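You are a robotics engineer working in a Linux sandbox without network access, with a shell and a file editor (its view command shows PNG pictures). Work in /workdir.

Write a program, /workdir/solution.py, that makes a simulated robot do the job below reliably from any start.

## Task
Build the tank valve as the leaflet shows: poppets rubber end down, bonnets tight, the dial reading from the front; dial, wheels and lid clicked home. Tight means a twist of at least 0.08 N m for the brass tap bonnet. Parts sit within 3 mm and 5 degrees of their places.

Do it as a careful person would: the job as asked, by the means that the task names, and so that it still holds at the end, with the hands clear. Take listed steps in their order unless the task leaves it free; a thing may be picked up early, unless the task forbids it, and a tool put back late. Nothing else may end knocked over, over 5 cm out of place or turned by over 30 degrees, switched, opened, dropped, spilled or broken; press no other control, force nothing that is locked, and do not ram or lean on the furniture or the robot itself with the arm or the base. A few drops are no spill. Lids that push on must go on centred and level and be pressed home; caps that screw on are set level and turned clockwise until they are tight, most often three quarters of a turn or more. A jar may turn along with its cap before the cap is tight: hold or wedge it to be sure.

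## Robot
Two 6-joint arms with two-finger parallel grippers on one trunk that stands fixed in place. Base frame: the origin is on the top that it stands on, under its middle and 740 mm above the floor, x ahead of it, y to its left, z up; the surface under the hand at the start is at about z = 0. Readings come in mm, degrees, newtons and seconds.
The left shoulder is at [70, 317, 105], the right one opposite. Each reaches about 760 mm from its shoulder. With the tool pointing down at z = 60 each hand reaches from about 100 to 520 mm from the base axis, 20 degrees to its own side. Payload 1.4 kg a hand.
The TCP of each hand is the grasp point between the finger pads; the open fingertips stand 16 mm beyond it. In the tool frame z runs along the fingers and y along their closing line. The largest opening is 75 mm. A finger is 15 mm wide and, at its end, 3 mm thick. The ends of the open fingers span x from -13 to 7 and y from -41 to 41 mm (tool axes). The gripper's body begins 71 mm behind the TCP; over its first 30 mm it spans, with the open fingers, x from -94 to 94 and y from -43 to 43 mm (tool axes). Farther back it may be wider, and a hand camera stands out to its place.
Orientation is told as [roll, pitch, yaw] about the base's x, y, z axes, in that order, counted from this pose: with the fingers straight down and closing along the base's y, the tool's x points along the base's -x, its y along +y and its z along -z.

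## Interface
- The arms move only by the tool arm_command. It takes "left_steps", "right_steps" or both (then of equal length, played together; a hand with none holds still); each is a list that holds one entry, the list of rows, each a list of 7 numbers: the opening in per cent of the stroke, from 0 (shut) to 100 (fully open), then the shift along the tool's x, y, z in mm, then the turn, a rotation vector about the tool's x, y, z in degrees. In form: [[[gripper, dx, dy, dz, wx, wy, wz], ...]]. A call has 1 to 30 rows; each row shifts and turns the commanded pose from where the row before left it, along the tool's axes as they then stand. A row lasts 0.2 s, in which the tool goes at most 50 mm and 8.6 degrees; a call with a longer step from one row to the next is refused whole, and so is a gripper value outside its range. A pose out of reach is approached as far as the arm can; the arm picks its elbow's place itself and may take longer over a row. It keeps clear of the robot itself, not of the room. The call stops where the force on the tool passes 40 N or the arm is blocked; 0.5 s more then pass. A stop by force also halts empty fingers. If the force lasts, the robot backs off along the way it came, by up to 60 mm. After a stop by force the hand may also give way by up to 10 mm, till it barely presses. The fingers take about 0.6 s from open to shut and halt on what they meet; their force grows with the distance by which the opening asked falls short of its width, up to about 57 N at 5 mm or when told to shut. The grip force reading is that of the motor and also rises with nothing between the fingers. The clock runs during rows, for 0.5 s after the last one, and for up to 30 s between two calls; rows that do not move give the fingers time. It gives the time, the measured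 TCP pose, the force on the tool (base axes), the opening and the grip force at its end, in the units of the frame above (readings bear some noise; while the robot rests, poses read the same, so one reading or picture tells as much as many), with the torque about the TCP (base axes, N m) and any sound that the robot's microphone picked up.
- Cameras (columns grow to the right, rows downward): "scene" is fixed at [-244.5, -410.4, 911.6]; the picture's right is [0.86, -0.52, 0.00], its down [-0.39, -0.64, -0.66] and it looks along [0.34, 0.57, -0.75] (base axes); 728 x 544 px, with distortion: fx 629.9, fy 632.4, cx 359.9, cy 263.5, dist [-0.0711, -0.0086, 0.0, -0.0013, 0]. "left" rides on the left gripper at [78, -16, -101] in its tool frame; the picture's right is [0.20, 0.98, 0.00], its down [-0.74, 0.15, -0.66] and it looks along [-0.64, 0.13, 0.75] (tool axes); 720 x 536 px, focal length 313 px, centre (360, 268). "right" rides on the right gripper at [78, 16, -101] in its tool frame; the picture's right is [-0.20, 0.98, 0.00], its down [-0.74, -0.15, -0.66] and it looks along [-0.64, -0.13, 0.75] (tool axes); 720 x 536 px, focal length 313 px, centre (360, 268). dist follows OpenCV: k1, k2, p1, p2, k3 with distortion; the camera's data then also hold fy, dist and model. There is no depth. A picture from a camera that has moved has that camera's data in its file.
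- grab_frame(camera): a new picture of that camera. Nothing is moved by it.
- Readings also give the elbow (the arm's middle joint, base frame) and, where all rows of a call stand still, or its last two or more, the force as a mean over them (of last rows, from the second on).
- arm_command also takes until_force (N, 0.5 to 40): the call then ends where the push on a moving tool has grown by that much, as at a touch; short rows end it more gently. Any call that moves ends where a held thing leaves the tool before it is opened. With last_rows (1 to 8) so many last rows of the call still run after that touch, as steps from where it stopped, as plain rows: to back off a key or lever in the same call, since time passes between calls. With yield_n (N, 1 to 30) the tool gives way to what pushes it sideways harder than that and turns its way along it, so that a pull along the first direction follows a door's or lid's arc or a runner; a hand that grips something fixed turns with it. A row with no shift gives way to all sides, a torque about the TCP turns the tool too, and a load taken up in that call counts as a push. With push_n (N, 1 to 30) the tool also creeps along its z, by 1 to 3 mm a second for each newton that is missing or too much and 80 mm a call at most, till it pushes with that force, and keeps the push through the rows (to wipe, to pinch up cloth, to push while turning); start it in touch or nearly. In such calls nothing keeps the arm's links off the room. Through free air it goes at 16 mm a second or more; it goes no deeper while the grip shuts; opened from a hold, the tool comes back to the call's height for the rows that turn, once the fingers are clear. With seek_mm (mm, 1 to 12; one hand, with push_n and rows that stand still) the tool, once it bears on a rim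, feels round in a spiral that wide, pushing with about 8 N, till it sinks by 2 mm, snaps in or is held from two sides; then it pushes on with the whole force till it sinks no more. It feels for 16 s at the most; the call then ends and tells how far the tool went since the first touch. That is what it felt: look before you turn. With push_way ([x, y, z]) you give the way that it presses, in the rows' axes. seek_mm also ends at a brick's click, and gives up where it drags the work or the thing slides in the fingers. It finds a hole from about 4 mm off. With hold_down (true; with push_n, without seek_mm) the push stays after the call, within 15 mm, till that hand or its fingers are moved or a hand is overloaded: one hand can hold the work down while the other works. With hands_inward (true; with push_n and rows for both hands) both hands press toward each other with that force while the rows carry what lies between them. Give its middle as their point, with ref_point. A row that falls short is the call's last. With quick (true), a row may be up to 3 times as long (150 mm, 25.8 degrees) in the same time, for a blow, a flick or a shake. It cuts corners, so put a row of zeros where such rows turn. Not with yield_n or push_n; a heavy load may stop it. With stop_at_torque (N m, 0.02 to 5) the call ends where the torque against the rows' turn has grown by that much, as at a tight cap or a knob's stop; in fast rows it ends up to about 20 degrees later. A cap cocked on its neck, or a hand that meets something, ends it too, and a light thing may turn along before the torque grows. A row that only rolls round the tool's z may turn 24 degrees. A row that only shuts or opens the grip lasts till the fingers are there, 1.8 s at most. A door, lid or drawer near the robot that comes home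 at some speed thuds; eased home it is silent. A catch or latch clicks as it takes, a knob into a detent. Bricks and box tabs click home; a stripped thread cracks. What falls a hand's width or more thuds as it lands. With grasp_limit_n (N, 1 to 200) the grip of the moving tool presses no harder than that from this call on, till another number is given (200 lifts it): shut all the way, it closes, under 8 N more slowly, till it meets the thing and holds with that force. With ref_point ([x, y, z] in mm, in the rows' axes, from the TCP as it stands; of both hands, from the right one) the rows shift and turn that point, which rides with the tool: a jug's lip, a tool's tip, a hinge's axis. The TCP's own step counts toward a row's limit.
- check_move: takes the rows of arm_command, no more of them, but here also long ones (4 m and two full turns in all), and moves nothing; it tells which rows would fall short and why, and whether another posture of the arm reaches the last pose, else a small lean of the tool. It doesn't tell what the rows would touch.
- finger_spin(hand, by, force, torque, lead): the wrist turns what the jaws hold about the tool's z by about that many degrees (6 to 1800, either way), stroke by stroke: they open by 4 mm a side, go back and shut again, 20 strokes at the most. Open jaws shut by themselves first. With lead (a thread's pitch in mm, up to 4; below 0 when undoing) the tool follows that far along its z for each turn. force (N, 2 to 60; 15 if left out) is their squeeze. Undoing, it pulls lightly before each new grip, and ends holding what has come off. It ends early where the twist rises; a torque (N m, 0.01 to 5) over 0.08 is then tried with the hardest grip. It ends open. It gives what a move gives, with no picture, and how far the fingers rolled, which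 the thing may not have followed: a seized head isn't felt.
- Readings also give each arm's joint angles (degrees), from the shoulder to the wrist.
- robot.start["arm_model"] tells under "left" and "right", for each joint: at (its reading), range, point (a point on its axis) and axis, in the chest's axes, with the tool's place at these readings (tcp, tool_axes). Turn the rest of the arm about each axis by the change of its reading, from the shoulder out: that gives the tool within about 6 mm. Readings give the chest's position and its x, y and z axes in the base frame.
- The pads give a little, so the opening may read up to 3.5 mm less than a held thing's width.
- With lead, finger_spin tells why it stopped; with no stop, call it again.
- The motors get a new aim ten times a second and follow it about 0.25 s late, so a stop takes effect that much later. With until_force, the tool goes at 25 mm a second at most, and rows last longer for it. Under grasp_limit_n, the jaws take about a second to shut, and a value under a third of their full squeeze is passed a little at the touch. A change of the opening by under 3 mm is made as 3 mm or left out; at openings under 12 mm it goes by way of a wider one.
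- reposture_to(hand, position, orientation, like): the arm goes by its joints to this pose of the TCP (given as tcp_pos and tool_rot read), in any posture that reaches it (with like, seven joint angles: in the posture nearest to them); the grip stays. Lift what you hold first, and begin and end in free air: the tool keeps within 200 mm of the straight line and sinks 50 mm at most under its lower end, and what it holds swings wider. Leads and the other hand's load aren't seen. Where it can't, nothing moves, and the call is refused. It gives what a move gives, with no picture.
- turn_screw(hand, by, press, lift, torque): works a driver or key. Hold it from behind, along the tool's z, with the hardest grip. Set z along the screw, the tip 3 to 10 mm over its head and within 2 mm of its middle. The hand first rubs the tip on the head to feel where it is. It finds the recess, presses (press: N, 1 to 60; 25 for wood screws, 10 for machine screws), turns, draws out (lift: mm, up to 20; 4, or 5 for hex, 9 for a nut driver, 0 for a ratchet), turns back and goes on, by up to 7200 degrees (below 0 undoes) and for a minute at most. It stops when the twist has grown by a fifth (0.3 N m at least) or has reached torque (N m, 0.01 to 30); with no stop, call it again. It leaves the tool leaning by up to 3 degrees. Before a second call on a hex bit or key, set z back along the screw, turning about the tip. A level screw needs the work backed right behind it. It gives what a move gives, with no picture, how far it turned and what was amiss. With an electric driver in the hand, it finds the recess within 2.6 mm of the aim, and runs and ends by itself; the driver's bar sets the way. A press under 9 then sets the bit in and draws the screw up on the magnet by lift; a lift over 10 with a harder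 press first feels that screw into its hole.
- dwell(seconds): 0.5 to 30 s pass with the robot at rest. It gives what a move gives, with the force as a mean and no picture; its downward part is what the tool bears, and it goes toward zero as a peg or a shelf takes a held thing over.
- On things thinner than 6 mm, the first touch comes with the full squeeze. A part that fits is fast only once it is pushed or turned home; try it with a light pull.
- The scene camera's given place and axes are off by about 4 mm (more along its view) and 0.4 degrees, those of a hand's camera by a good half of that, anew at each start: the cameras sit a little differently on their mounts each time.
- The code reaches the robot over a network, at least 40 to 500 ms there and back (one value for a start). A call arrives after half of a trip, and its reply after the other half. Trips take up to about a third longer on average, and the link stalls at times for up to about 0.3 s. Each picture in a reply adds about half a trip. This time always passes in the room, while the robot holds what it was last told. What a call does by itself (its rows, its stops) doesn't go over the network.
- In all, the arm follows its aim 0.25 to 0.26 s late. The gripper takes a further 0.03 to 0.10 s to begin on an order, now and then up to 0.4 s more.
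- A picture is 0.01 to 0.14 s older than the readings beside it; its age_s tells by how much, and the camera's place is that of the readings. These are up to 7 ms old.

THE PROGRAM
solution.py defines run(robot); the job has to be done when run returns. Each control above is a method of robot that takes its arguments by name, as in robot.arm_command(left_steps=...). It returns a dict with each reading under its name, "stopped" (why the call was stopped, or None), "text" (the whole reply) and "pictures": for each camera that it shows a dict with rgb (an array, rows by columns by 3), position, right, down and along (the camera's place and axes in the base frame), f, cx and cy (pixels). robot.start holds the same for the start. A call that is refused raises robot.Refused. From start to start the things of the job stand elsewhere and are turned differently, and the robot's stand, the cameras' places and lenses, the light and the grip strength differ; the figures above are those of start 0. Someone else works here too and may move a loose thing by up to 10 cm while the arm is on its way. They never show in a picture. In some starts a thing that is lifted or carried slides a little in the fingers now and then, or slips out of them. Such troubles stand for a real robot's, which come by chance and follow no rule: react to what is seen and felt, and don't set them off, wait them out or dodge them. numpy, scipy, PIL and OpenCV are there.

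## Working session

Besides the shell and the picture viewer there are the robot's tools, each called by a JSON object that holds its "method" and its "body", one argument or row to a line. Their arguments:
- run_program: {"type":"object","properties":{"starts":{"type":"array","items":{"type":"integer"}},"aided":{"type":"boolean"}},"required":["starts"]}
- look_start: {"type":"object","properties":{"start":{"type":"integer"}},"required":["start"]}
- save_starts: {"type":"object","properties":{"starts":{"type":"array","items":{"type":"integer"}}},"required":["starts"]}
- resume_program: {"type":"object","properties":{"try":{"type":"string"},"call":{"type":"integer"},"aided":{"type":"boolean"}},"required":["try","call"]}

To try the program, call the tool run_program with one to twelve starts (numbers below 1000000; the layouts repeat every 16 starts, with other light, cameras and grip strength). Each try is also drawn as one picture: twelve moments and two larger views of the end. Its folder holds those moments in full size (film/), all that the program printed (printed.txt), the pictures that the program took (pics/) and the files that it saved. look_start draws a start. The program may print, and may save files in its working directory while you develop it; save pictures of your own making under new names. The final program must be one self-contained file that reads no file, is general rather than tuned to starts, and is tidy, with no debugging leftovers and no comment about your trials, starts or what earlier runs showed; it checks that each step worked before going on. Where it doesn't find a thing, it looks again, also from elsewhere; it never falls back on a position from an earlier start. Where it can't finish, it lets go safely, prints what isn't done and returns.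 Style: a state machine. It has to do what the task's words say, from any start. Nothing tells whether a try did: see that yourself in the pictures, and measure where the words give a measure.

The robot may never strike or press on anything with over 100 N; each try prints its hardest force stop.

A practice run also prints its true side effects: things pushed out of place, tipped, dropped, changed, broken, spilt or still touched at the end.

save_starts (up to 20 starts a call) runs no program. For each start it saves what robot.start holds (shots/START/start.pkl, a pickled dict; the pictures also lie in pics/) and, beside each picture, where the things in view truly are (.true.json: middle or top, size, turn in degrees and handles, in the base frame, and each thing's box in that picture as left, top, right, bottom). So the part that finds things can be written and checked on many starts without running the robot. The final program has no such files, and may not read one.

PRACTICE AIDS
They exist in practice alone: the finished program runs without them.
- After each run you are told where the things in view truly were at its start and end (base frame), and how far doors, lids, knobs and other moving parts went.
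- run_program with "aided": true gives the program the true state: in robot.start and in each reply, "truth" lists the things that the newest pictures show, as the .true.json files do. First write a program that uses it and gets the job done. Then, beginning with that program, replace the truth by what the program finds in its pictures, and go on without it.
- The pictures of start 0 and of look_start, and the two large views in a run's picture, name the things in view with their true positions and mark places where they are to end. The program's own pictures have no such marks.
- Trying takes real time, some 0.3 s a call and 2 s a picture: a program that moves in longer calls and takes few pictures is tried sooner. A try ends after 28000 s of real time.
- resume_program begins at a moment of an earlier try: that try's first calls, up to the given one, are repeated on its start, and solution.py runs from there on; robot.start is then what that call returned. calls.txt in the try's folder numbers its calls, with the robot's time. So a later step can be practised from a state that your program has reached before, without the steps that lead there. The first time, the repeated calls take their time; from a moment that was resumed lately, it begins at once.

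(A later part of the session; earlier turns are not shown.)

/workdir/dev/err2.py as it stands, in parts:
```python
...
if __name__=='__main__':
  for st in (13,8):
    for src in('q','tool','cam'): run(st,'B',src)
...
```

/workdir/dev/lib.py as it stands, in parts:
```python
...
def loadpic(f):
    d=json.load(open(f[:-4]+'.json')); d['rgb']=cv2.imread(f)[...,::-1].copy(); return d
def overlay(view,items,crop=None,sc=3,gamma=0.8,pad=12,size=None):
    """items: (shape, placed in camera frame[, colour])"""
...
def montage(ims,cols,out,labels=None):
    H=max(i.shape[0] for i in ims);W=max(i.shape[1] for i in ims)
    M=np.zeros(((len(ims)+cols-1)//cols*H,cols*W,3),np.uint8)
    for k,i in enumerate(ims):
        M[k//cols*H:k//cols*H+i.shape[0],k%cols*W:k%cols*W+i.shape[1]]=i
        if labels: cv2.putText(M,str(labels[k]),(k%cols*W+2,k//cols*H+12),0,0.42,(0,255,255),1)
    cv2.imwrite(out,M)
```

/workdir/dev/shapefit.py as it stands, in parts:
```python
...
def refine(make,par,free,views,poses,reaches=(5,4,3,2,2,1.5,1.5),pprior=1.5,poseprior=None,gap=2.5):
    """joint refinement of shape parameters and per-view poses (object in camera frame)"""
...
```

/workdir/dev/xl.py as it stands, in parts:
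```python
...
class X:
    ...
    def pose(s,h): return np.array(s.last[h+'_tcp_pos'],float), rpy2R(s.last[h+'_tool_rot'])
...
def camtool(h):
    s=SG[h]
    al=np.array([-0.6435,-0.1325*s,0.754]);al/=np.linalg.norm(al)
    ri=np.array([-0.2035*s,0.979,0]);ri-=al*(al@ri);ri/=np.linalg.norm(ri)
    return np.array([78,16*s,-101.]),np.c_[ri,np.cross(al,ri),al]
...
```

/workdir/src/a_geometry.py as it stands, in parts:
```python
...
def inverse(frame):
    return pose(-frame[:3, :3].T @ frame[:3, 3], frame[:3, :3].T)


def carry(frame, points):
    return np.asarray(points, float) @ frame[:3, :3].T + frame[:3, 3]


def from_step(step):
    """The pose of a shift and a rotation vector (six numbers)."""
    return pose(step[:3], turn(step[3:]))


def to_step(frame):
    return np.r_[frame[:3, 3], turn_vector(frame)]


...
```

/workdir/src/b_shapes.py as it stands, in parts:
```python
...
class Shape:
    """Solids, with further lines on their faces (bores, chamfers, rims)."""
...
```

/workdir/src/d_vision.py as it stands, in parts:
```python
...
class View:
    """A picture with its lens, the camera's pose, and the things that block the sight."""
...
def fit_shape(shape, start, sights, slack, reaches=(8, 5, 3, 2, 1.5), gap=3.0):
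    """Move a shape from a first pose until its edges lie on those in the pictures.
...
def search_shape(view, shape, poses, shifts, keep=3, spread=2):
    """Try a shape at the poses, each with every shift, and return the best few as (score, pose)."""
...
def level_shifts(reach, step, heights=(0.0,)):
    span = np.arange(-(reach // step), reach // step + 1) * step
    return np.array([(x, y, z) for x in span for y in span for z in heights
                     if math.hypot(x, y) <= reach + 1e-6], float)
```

View /workdir/v/a.png

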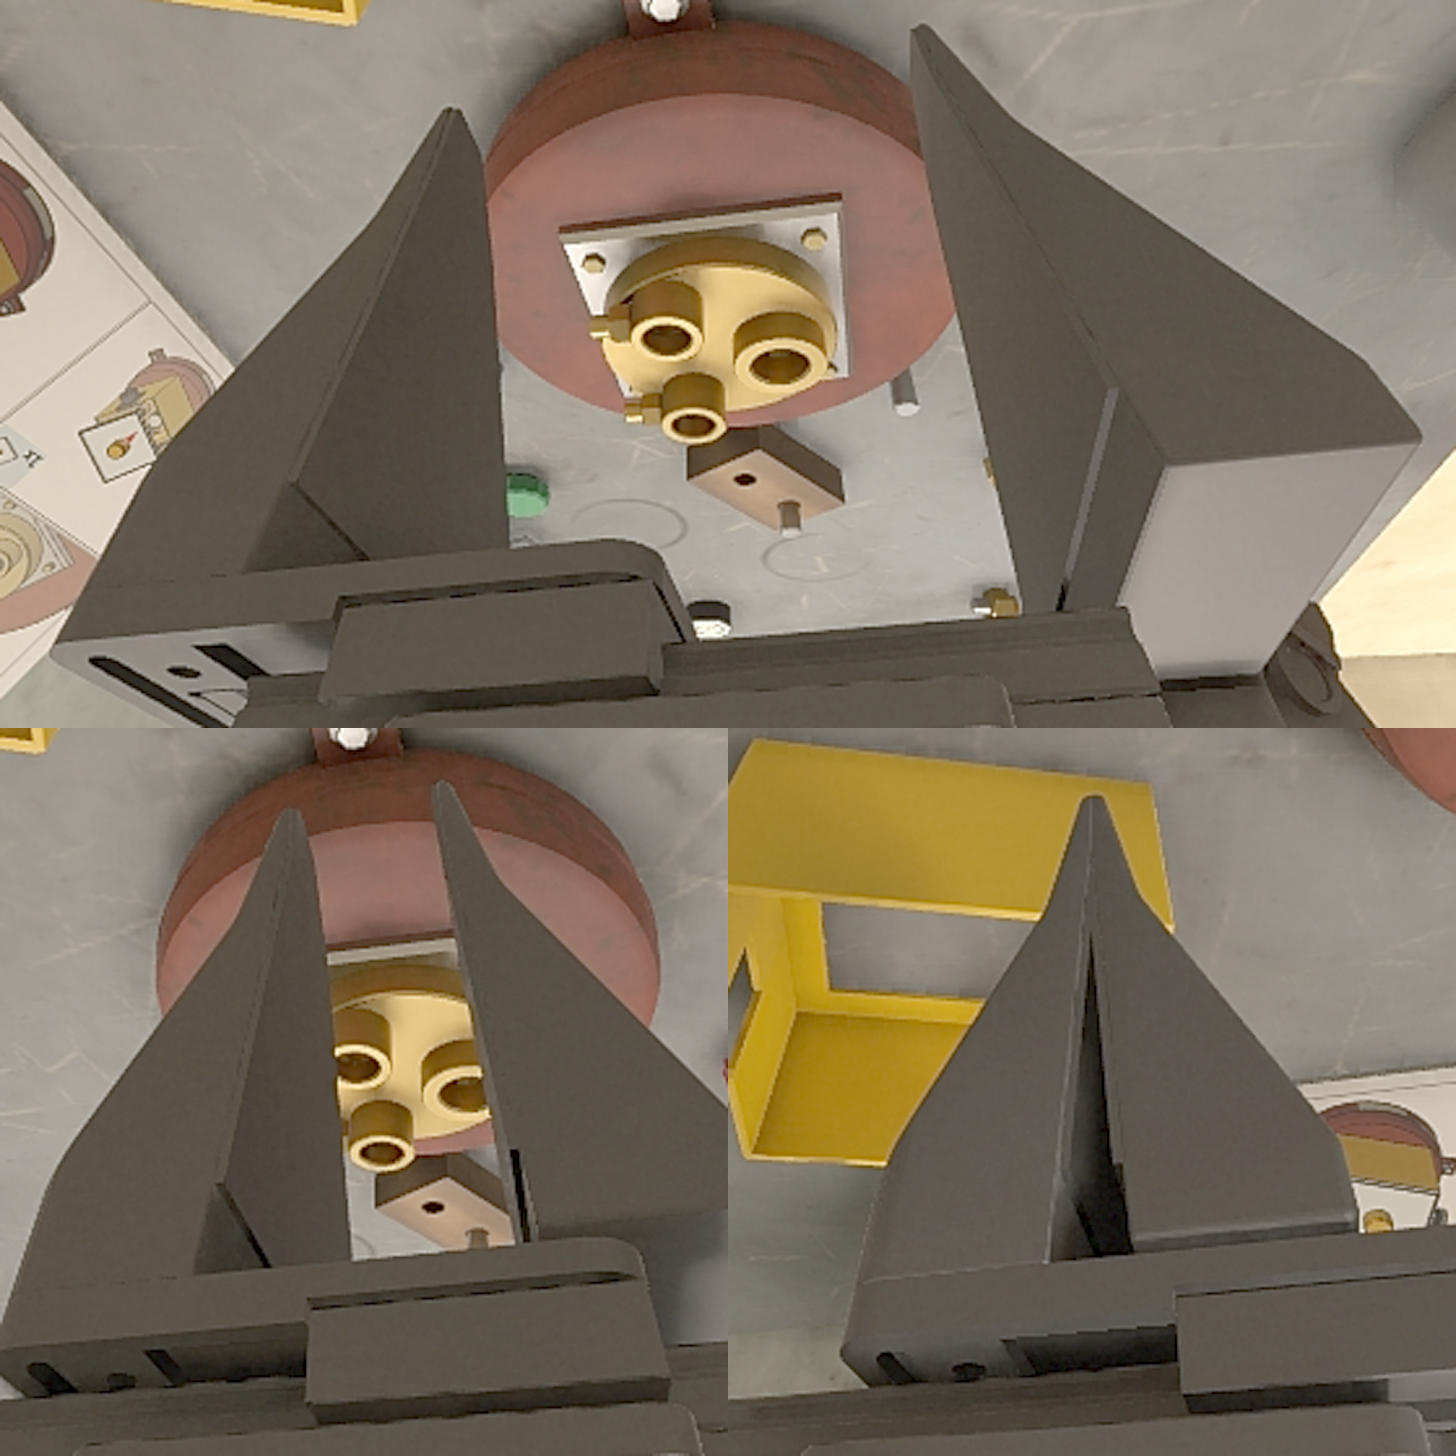

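```bash
cd /workdir && cat > dev/f2.py <<'EOF'
from lib import *
from xl import camtool
M=pose(*camtool('right'))@from_step([-0.44,1.34,3.17,0,0,0])
def px(w,p):
    o={75:((0,0),(100,190)),22:((0,728),(220,190)),0:((728,728),(220,190))}[w]
    return (np.array(p)-o[0]+.5)/2.6-.5+o[1]
P=dict(tip=[(75,-1,(452,108)),(75,1,(920,26)),(22,-1,(290,810)),(22,1,(442,783)),(0,-1,(1088,797)),(0,1,(1100,796))],
k1=[(75,-1,(383,207)),(75,1,(1015,120)),(22,-1,(236,925)),(22,1,(499,880)),(0,-1,(1043,916)),(0,1,(1140,898))],
k2=[(75,-1,(147,470)),(75,1,(1365,360)),(22,-1,(62,1163)),(0,-1,(893,1152)),(0,1,(1335,1135))],
boL=[(75,-1,(55,638)),(22,-1,(0,1357)),(0,-1,(842,1350))],boR=[(75,1,(1421,438)),(0,1,(1356,1215))],
biR=[(75,1,(1166,465)),(22,1,(540,1228)),(0,1,(1131,1238))],
pad=[(75,-1,(292,484)),(75,1,(1110,388)),(22,-1,(219,1184)),(22,1,(516,1150)),(0,1,(1117,1163))],
back=[(75,-1,(482,160)),(22,-1,(313,862))])
for k,obs in P.items():
    def res(x): return np.concatenate([ (lambda c:c[:2]/c[2]*313+[360,268])(carry(inverse(M),[x[0],s*(x[1]+w/2),x[2]]))-px(w,p) for w,s,p in obs])
    s=least_squares(res,[0,5,-20]);print(k,s.x,np.abs(s.fun).max().round(1))
EOF
python3 dev/f2.py
```

```text
tip [ 4.33  1.77 17.65] 3.1
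k1 [ 3.65  7.85 -9.33] 5.7
k2 [  3.72  24.89 -50.12] 16.7
boL [  5.83  22.26 -68.86] 4.3
boR [  7.55  24.07 -62.88] 0.3
biR [  7.63   4.95 -63.  ] 2.7
pad [  5.74   3.85 -53.86] 3.0
back [-5.97 -0.03 15.95] 0.3
```

```bash
cd /workdir && cat >> dev/f2.py <<'EOF'
print()
for k,obs0 in P.items():
  for sg in (-1,1):
    obs=[o for o in obs0 if o[1]==sg]
    if len(obs)<2: continue
    def res(x): return np.concatenate([ (lambda c:c[:2]/c[2]*313+[360,268])(carry(inverse(M),[x[0],s*(x[1]+w/2),x[2]]))-px(w,p) for w,s,p in obs])
    s=least_squares(res,[0,5,-20]);print(k,sg,s.x,np.abs(s.fun).max().round(1))
EOF
python3 dev/f2.py | tail -13; sed -i 's/^  for st in (13,8):/  for st in (9,13,8):\n    run(st,"B b",show=True)\n  for st in ():/' dev/err2.py; OMP_NUM_THREADS=1 python3 dev/err2.py
```

```text
tip -1 [ 6.76  0.16 13.78] 0.9
tip 1 [ 6.01  2.15 14.69] 0.6
k1 -1 [ 2.7   7.93 -7.75] 4.8
k1 1 [  7.28   7.69 -14.26] 1.1
k2 -1 [  9.51  19.34 -52.02] 1.5
k2 1 [  8.45  23.95 -55.58] 1.1
boL -1 [  5.83  22.26 -68.86] 4.3
boR 1 [  7.55  24.07 -62.88] 0.3
biR 1 [  7.63   4.95 -63.  ] 2.7
pad -1 [  5.91   3.46 -53.97] 0.0
pad 1 [  6.98   3.86 -54.67] 3.0
back -1 [-5.97 -0.03 15.95] 0.3
9 tool B b          V [305.52  -5.29  -2.23   1.14] rms [0.42 0.48 0.33 0.12 0.09 0.09] 161
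      {'off': [-1.72, 0.59, -0.32, 5.4, 0.18, 5.57], 'cam': [1.76, 1.32, 1.71, -0.12, 0.17, 0.11], 'b': [-0.07, -0.03, -0.03, -0.09, -0.07, -0.05], 'B': [0.35, -2.33, -6.04, -0.49, -0.81, -0.26]}
      {'off': [2.2, 1.15, -0.89, -0.17, 1.08, -2.73], 'cam': [-1.97, 2.86, -2.19, -0.02, 0.08, 0.13], 'b': [-0.1, -0.0, 0.01, -0.03, -0.04, -0.02], 'B': [-0.35, 2.33, -2.67, 0.24, -1.16, -0.33]}
13 tool B b          V [315.4   11.2    2.84   0.33] rms [0.56 0.58 0.32 0.12 0.09 0.1 ] 196
      {'off': [2.57, 0.44, 0.11, -4.35, 0.36, -1.17], 'cam': [0.36, -0.45, -6.71, -0.3, -0.16, -0.16], 'b': [-0.07, 0.0, 0.01, -0.01, -0.09, -0.07], 'B': [-0.43, -1.11, 1.53, -0.36, -0.76, 0.37]}
      {'off': [-2.38, 0.34, -0.09, 3.52, -0.33, 0.28], 'cam': [2.01, 1.49, 5.48, -0.16, 0.05, -0.01], 'b': [-0.1, -0.0, 0.01, -0.02, -0.04, -0.03], 'B': [0.43, 1.11, -4.87, 0.37, -0.62, 0.35]}
8 tool B b          V [318.55   5.48   0.9    0.38] rms [0.5  0.48 0.32 0.12 0.08 0.1 ] 179
      {'off': [0.58, 0.18, -0.24, -1.94, -0.97, -1.85], 'cam': [-0.51, 2.06, 2.47, -0.04, -0.04, -0.02], 'b': [-0.08, 0.0, 0.01, -0.02, -0.08, -0.07], 'B': [-0.07, -0.25, -0.7, -0.45, -0.44, 0.09]}
      {'off': [-0.15, 0.54, 0.23, -0.28, 2.37, 0.17], 'cam': [-0.31, 3.34, 3.67, -0.09, 0.1, 0.09], 'b': [-0.08, -0.01, -0.01, -0.03, -0.03, -0.01], 'B': [0.07, 0.25, -1.73, 0.23, -0.93, 0.02]}
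```

```bash
cd /workdir && cat > dev/f3.py <<'EOF'
from shapefit import *
from xl import camtool
M=pose(*camtool('right'))@from_step([-0.47,1.7,2.8,0,0,0])
def bp(p,ax,val):
    u=(np.array(p)+.5)/2.6-.5+[100,190]; d=M[:3,:3]@np.r_[(u-[360,268])/313,1]; return M[:3,3]+d*(val-M[ax,3])/d[ax]
pics={w:View(loadpic(f'runs/006_start8/pics/{n}_right.png')) for n,w in (('033',75),('031',52.1),('029',34),('026',22),('024',12),('019',0))}
out={}
for sg,pts,back in ((-1,[(445,112),(383,207),(147,470),(55,638)],[(484,165),(505,540)]),(1,[(927,28),(1015,120),(1365,360),(1421,438)],[(912,60),(1016,600)])):
    P=[bp(p,0,6.5)-[0,sg*37.5,0] for p in pts]+[bp(back[0],1,sg*37.5)-[0,sg*37.5,0],bp(back[1],1,sg*41)-[0,sg*37.5,0]]
    print(np.array(P))
    par={f'{c}{i}':p[k] for i,p in enumerate(P) for k,c in enumerate('xyz')}
    def make(**q):
        V=np.array([[q[f'{c}{i}'] for c in 'xyz'] for i in range(6)])
        s=Shape([box(-1,1,-1,1,-21,-20,drawn='')],[V[0:2],V[1:3],V[2:4],V[4:6]]); return s
    ws=[w for w in pics if w>20]
    poses=[inverse(M)@pose([0,sg*w/2,0]) for w in ws]
    par,poses=refine(make,par,list(par),[pics[w] for w in ws],poses,reaches=(4,3,3,2,2,1.5),pprior=1.0,poseprior=[.01,.15,.01,.001,.001,.001])
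    V=np.array([[par[f'{c}{i}'] for c in 'xyz'] for i in range(6)]); print(V); out[sg]=V
pickle.dump(out,open('dev/f3.pkl','wb'))
def tmpl(w,h,off=np.zeros(3)):
    L=[]
    for sg,V in out.items():
        V=(V+off+[0,sg*w/2,0])*[1,1 if h=='right' else -1,1]; L+=[V[0:2],V[1:3],V[2:4],V[4:6]]
    L+=[]
    return Shape([box(-1,1,-1,1,-21,-20,drawn='')],L)
E={}
for st in list(range(16))+[16,17,26,42,1001,1002]:
    for h in('right','left'):
        v=View(loadpic(f'shots/{st}/pics/000_{h}.png')); M0=pose(*camtool(h)); v.camera=M0
        c=search_shape(v,tmpl(75,h),[pose(M0[:3,2]*z) for z in range(-9,10,2)],level_shifts(6,.6)@M0[:3,:3].T,keep=1)
        f=fit_shape(tmpl(75,h),c[0][1],[(v,M0)],[5,5,5,.1,.1,.1],reaches=(4,3,2,1.5))
        e=to_step(inverse(M0)@inverse(f.pose)@M0); E[st,h]=e[:3]*[1 if h=='right' else -1,1,1]
        if st in(8,9,13) or f.quality<0.7: print(st,h,round(f.quality,2),e)
print(np.mean(list(E.values()),0),np.std(list(E.values()),0))
montage([overlay(pics[w],[(tmpl(w,'right'),inverse(M))],crop=(100,190,660,470),sc=1.3) for w in (75,22)],2,'v/a.png')
EOF
OMP_NUM_THREADS=1 python3 dev/f3.py
```

```text
[[  6.5   -1.34  12.92]
 [  6.5   -5.77 -10.17]
 [  6.5  -22.24 -50.91]
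 [  6.5  -22.34 -68.63]
 [ -7.18   0.    15.21]
 [-50.73  -3.5  -33.  ]]
x0=6.28(0.58)  y0=-2.64(0.51)  z0=13.12(0.99)  x1=6.31(0.41)  y1=-6.54(0.34)  z1=-11.27(0.65)  x2=6.37(0.44)  y2=-22.60(0.40)  z2=-50.12(0.42)  x3=5.44(0.50)  y3=-23.43(0.44)  z3=-68.53(1.00)  x4=-6.78(0.88)  y4=0.66(0.25)  z4=14.82(0.92)  x5=-50.16(0.86)  y5=-2.11(0.22)  z5=-33.59(0.90) inl 0.96
[[  6.28  -2.64  13.12]
 [  6.31  -6.54 -11.27]
 [  6.37 -22.6  -50.12]
 [  5.44 -23.43 -68.53]
 [ -6.78   0.66  14.82]
 [-50.16  -2.11 -33.59]]
[[  6.5    2.7   12.29]
 [  6.5    7.92 -13.68]
 [  6.5   25.13 -55.1 ]
 [  6.5   24.71 -62.9 ]
 [  2.3    0.    10.61]
 [-66.18   3.5  -43.7 ]]
x0=5.59(0.51)  y0=3.99(0.29)  z0=12.46(0.99)  x1=6.43(0.37)  y1=8.01(0.19)  z1=-13.40(0.56)  x2=6.26(0.37)  y2=25.44(0.21)  z2=-54.92(0.33)  x3=6.30(0.53)  y3=25.35(0.27)  z3=-62.90(1.00)  x4=1.79(0.92)  y4=-0.97(0.13)  z4=11.15(0.89)  x5=-65.59(0.93)  y5=3.54(0.13)  z5=-44.40(0.91) inl 0.81
[[  5.59   3.99  12.46]
 [  6.43   8.01 -13.4 ]
 [  6.26  25.44 -54.92]
 [  6.3   25.35 -62.9 ]
 [  1.79  -0.97  11.15]
 [-65.59   3.54 -44.4 ]]
8 right 0.85 [-0.39  1.73  2.63  0.01  0.02  0.02]
8 left 0.86 [-0.56  2.69  4.22  0.01 -0.01  0.01]
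9 right 0.78 [2.21 0.38 2.5  0.   0.09 0.21]
9 left 0.9 [-2.24  2.08 -1.65 -0.03  0.03  0.03]
13 right 0.85 [ 0.44 -0.35 -6.94 -0.07 -0.03 -0.01]
13 left 0.85 [ 1.8   1.02  5.9  -0.03 -0.   -0.01]
[0.55 0.11 0.28] [1.21 1.35 3.11]
```

```bash
cd /workdir && ls -la . src dev && cat src/a_geometry.py src/b_shapes.py src/c_parts.py
```

```text
.:
total 48
drwxr-xr-x  9 agent agent 4096 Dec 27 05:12 .
drwxr-xr-x 22 root  root  4096 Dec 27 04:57 ..
drwxr-xr-x  2 agent agent 4096 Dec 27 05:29 dev
drwxr-xr-x  2 agent agent 4096 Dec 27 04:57 pics
drwxr-xr-x  9 agent agent 4096 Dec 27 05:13 runs
drwxr-xr-x 24 agent agent 4096 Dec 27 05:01 shots
-rw-r--r--  1 agent agent 5851 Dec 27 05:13 solution.py
drwxr-xr-x  2 agent agent 4096 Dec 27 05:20 src
drwxr-xr-x  3 agent agent 4096 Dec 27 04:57 start0
drwxr-xr-x  2 agent agent 4096 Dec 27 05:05 v

dev:
total 820
drwxr-xr-x 2 agent agent   4096 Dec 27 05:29 .
drwxr-xr-x 9 agent agent   4096 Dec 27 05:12 ..
-rw-r--r-- 1 agent agent   1450 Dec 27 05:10 ba0.pkl
-rw-r--r-- 1 agent agent   2151 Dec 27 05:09 ba0.py
-rw-r--r-- 1 agent agent   1651 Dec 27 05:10 ba1.pkl
-rw-r--r-- 1 agent agent   1652 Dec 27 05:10 ba1.py
-rw-r--r-- 1 agent agent   2187 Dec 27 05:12 ba2.pkl
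-rw-r--r-- 1 agent agent   1299 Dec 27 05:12 ba2.py
-rw-r--r-- 1 agent agent  41693 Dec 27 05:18 ba3.pkl
-rw-r--r-- 1 agent agent   1520 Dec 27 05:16 ba3.py
-rw-r--r-- 1 agent agent    618 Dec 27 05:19 ba4.pkl
-rw-r--r-- 1 agent agent    755 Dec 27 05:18 ba4.py
-rw-r--r-- 1 agent agent   1704 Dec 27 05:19 ba5.py
-rw-r--r-- 1 agent agent 656000 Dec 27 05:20 ba6.pkl
-rw-r--r-- 1 agent agent   1242 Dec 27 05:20 ba6.py
-rw-r--r-- 1 agent agent    923 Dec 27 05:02 e1.py
-rw-r--r-- 1 agent agent   2138 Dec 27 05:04 e2.py
-rw-r--r-- 1 agent agent   1409 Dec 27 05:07 e3.py
-rw-r--r-- 1 agent agent   1304 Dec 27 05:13 e4.py
-rw-r--r-- 1 agent agent   2310 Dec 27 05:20 err1.py
-rw-r--r-- 1 agent agent   3469 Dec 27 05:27 err2.py
-rw-r--r-- 1 agent agent    438 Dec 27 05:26 f1.py
-rw-r--r-- 1 agent agent   1463 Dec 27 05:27 f2.py
-rw-r--r-- 1 agent agent    481 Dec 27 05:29 f3.pkl
-rw-r--r-- 1 agent agent   2268 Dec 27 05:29 f3.py
-rw-r--r-- 1 agent agent    868 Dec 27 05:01 kin0.py
-rw-r--r-- 1 agent agent   1643 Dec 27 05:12 lib.py
-rwxr-xr-x 1 agent agent    896 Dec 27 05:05 mont.py
-rw-r--r-- 1 agent agent   2609 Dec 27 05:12 shapefit.py
-rw-r--r-- 1 agent agent   1136 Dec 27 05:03 t1.py
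-rw-r--r-- 1 agent agent    825 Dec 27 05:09 vis0.py
-rw-r--r-- 1 agent agent   2224 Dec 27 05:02 x_core.py
-rw-r--r-- 1 agent agent   2323 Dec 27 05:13 x_kin.py
-rw-r--r-- 1 agent agent   4547 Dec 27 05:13 xl.py

src:
total 36
drwxr-xr-x 2 agent agent 4096 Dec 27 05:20 .
drwxr-xr-x 9 agent agent 4096 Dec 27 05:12 ..
-rw-r--r-- 1 agent agent 2656 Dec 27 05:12 a_geometry.py
-rw-r--r-- 1 agent agent 5772 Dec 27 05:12 b_shapes.py
-rw-r--r-- 1 agent agent 1107 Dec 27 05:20 c_parts.py
-rw-r--r-- 1 agent agent 9635 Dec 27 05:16 d_vision.py
import itertools
import math
from dataclasses import dataclass, field

import cv2
import numpy as np
from scipy.optimize import least_squares
from scipy.spatial import ConvexHull
from scipy.spatial.transform import Rotation

# --------------------------------------------------------------------------------------
# Frames. Lengths are in mm and angles in degrees; a pose is a 4 x 4 matrix.
# --------------------------------------------------------------------------------------

UP = np.array([0.0, 0.0, 1.0])


def turn(vector):
    """The rotation matrix of a rotation vector."""
    return cv2.Rodrigues(np.radians(np.asarray(vector, float)))[0]


def turn_vector(matrix):
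    return Rotation.from_matrix(matrix[:3, :3]).as_rotvec(degrees=True)


def rot_x(angle):
    c, s = math.cos(math.radians(angle)), math.sin(math.radians(angle))
    return np.array([[1, 0, 0], [0, c, -s], [0, s, c]])


def rot_y(angle):
    c, s = math.cos(math.radians(angle)), math.sin(math.radians(angle))
    return np.array([[c, 0, s], [0, 1, 0], [-s, 0, c]])


def rot_z(angle):
    c, s = math.cos(math.radians(angle)), math.sin(math.radians(angle))
    return np.array([[c, -s, 0], [s, c, 0], [0, 0, 1]])


def pose(place=(0, 0, 0), rotation=None):
    result = np.eye(4)
    result[:3, 3] = place
    if rotation is not None:
        result[:3, :3] = rotation
    return result


def flat(x, y, z=0.0, yaw=0.0):
    """An upright pose."""
    return pose((x, y, z), rot_z(yaw))


def inverse(frame):
    return pose(-frame[:3, :3].T @ frame[:3, 3], frame[:3, :3].T)


def carry(frame, points):
    return np.asarray(points, float) @ frame[:3, :3].T + frame[:3, 3]


def from_step(step):
    """The pose of a shift and a rotation vector (six numbers)."""
    return pose(step[:3], turn(step[3:]))


def to_step(frame):
    return np.r_[frame[:3, 3], turn_vector(frame)]


def shifted(frame, shift):
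    return pose(frame[:3, 3] + shift, frame[:3, :3])


def raised(frame, height):
    return shifted(frame, UP * height)


def heading(vector):
    return math.degrees(math.atan2(vector[1], vector[0]))


def yaw_of(frame):
    return heading(frame[:3, 0])


def wrap(angle, period=360.0):
    return (angle + period / 2) % period - period / 2


def norm(vector):
    return float(np.linalg.norm(vector))


def unit(vectors):
    vectors = np.asarray(vectors, float)
    return vectors / np.maximum(np.linalg.norm(vectors, axis=-1, keepdims=True), 1e-9)


def angle_between(a, b):
    return math.degrees(math.acos(float(np.clip(unit(a) @ unit(b), -1, 1))))


def apart(a, b):
    """The horizontal distance between two poses."""
    return norm(a[:2, 3] - b[:2, 3])


# --------------------------------------------------------------------------------------
# Shapes: convex solids, and the edges of them that a camera sees.
# --------------------------------------------------------------------------------------

def ring(radius, z, x=0.0, y=0.0, corners=32, phase=0.0):
    angles = np.radians(phase) + np.arange(corners) * 2 * np.pi / corners
    return np.c_[x + radius * np.cos(angles), y + radius * np.sin(angles), np.full(corners, z)]


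def circle(radius, z, x=0.0, y=0.0):
    return ring(radius, z, x, y, corners=96)


def rectangle(x0, x1, y0, y1, z):
    return np.array([(x0, y0, z), (x1, y0, z), (x1, y1, z), (x0, y1, z)], float)


def square(half, z):
    return rectangle(-half, half, -half, half, z)


def closed(loop):
    return np.vstack([loop, loop[:1]])


class Solid:
    """The convex body between two rings of points; smooth ones are round."""

    def __init__(self, low, high, smooth=False, drawn="low high sides"):
        self.low, self.high, self.smooth, self.drawn = low, high, smooth, drawn
        self.corners = np.vstack([low, high])
        faces = ConvexHull(self.corners).equations
        self.faces = faces[np.unique(faces.round(3) + 0.0, axis=0, return_index=True)[1]]

    def moved(self, frame):
        return Solid(carry(frame, self.low), carry(frame, self.high), self.smooth, self.drawn)

    def lines(self):
        """The edges that are the same from every side."""
        found = []
        for name, loop in (("low", self.low), ("high", self.high)):
            if name in self.drawn:
                found.append(closed(loop))
        if "sides" in self.drawn and not self.smooth:
            found += [np.array(pair) for pair in zip(self.low, self.high)]
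        return found

    def contours(self, eye):
        """The two lines along which a round side turns away from the eye."""
        if not self.smooth or "sides" not in self.drawn:
            return []
        along = np.roll(self.low, -1, 0) - np.roll(self.low, 1, 0)
        facing = np.sum(np.cross(along, self.high - self.low) * (eye - self.low), axis=1)
        found = []
        for i in np.flatnonzero(facing * np.roll(facing, -1) < 0):
            j = (i + 1) % len(facing)
            share = facing[i] / (facing[i] - facing[j])
            found.append(np.array([loop[i] + share * (loop[j] - loop[i])
                                   for loop in (self.low, self.high)]))
        return found

    def hides(self, points, eye, grow=-0.15):
        """Which points have this solid between them and the eye."""
        start = points @ self.faces[:, :3].T + self.faces[:, 3] - grow
        end = self.faces[:, :3] @ eye + self.faces[:, 3] - grow
        with np.errstate(divide="ignore", invalid="ignore"):
            share = start / (start - end)
        enter = np.where((start > 0) & (end <= 0), share, 0).max(axis=1)
        leave = np.where((start <= 0) & (end > 0), share, 1).min(axis=1)
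        return (enter < leave) & ~((start > 0) & (end > 0)).any(axis=1)

    def distance(self, points):
        """A lower bound of the points' distances; below zero inside."""
        return (points @ self.faces[:, :3].T + self.faces[:, 3]).max(axis=1)


def bar(radius, z0, z1, x=0.0, y=0.0, top=None, drawn="low high sides"):
    corners = 72 if radius > 30 else 40
    return Solid(ring(radius, z0, x, y, corners), ring(top or radius, z1, x, y, corners),
                 True, drawn)


def box(x0, x1, y0, y1, z0, z1, drawn="low high sides"):
    return Solid(rectangle(x0, x1, y0, y1, z0), rectangle(x0, x1, y0, y1, z1), False, drawn)


def dots_along(lines, gap):
    """Points about a gap apart on the polylines, and the lines' directions there."""
    points, directions = [np.zeros((0, 3))], [np.zeros((0, 3))]
    for line in lines:
        legs = np.diff(line, axis=0)
        ends = np.r_[0, np.cumsum(np.linalg.norm(legs, axis=1))]
        count = max(1, round(ends[-1] / gap))
        at = (np.arange(count) + 0.5) * ends[-1] / count
        leg = np.clip(np.searchsorted(ends, at) - 1, 0, len(legs) - 1)
        directions.append(unit(legs[leg]))
        points.append(line[leg] + directions[-1] * (at - ends[leg])[:, None])
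    return np.vstack(points), np.vstack(directions)


class Shape:
    """Solids, with further lines on their faces (bores, chamfers, rims)."""

    def __init__(self, solids, lines=()):
        self.solids = list(solids)
        self.marks = list(lines)
        self.lines = self.marks + [line for solid in self.solids for line in solid.lines()]
        self.corners = np.vstack([solid.corners for solid in self.solids])
        self.middle = (self.corners.min(axis=0) + self.corners.max(axis=0)) / 2
        self.radius = float(np.linalg.norm(self.corners - self.middle, axis=1).max())

    def moved(self, frame):
        return Shape([solid.moved(frame) for solid in self.solids],
                     [carry(frame, line) for line in self.marks])

    def __add__(self, other):
        return Shape(self.solids + other.solids, self.marks + other.marks)

    def hides(self, points, eye, grow=-0.15):
        hidden = np.zeros(len(points), bool)
        for solid in self.solids:
            hidden[~hidden] = solid.hides(points[~hidden], eye, grow)
        return hidden

    def edges(self, eye, gap):
        """Points on the edges that can be seen from the eye, and the edges' directions."""
        contours = [line for solid in self.solids for line in solid.contours(eye)]
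        points, directions = dots_along(self.lines + contours, gap)
        seen = ~self.hides(points + 0.3 * unit(eye - points), eye)
        return points[seen], directions[seen]

    def distance(self, points):
        return np.min([solid.distance(points) for solid in self.solids], axis=0)


# --------------------------------------------------------------------------------------
# The valve and its parts. A part's frame has its origin under its middle as it stands.
# The valve's x points from its front to its back, its y to the left.
# --------------------------------------------------------------------------------------

TANK_TOP, WELL_TOP, TAP_TOP = 40.0, 73.0, 77.0
WELL = (-22.0, 0.0)
LEFT_TAP, RIGHT_TAP = (14.0, 27.0), (14.0, -27.0)

VALVE = Shape(
    [bar(100.6, 1.7, 19.6, drawn="low high"), bar(100.5, 19.6, 36.75, top=95.9, drawn="high"),
     box(-50, 50, -50, 50, TANK_TOP, 44.8, drawn="low high"),
     Solid(square(50, 44.8), square(47.5, 48), drawn="high"),
     bar(44, 48, 61), bar(16.9, 61, WELL_TOP, *WELL)]
    + [bar(12.4, 61, TAP_TOP, *tap) for tap in (LEFT_TAP, RIGHT_TAP)]
    + [box(25, 42, y - 6, y + 6, 63, 75, drawn="") for _, y in (LEFT_TAP, RIGHT_TAP)]
    + [bar(4.1, 48, 51.2, x, y, drawn="high") for x in (-39, 39) for y in (-39, 39)],
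    [closed(circle(10.1, WELL_TOP, *WELL))]
    + [closed(circle(8.1, TAP_TOP, *tap)) for tap in (LEFT_TAP, RIGHT_TAP)])
```

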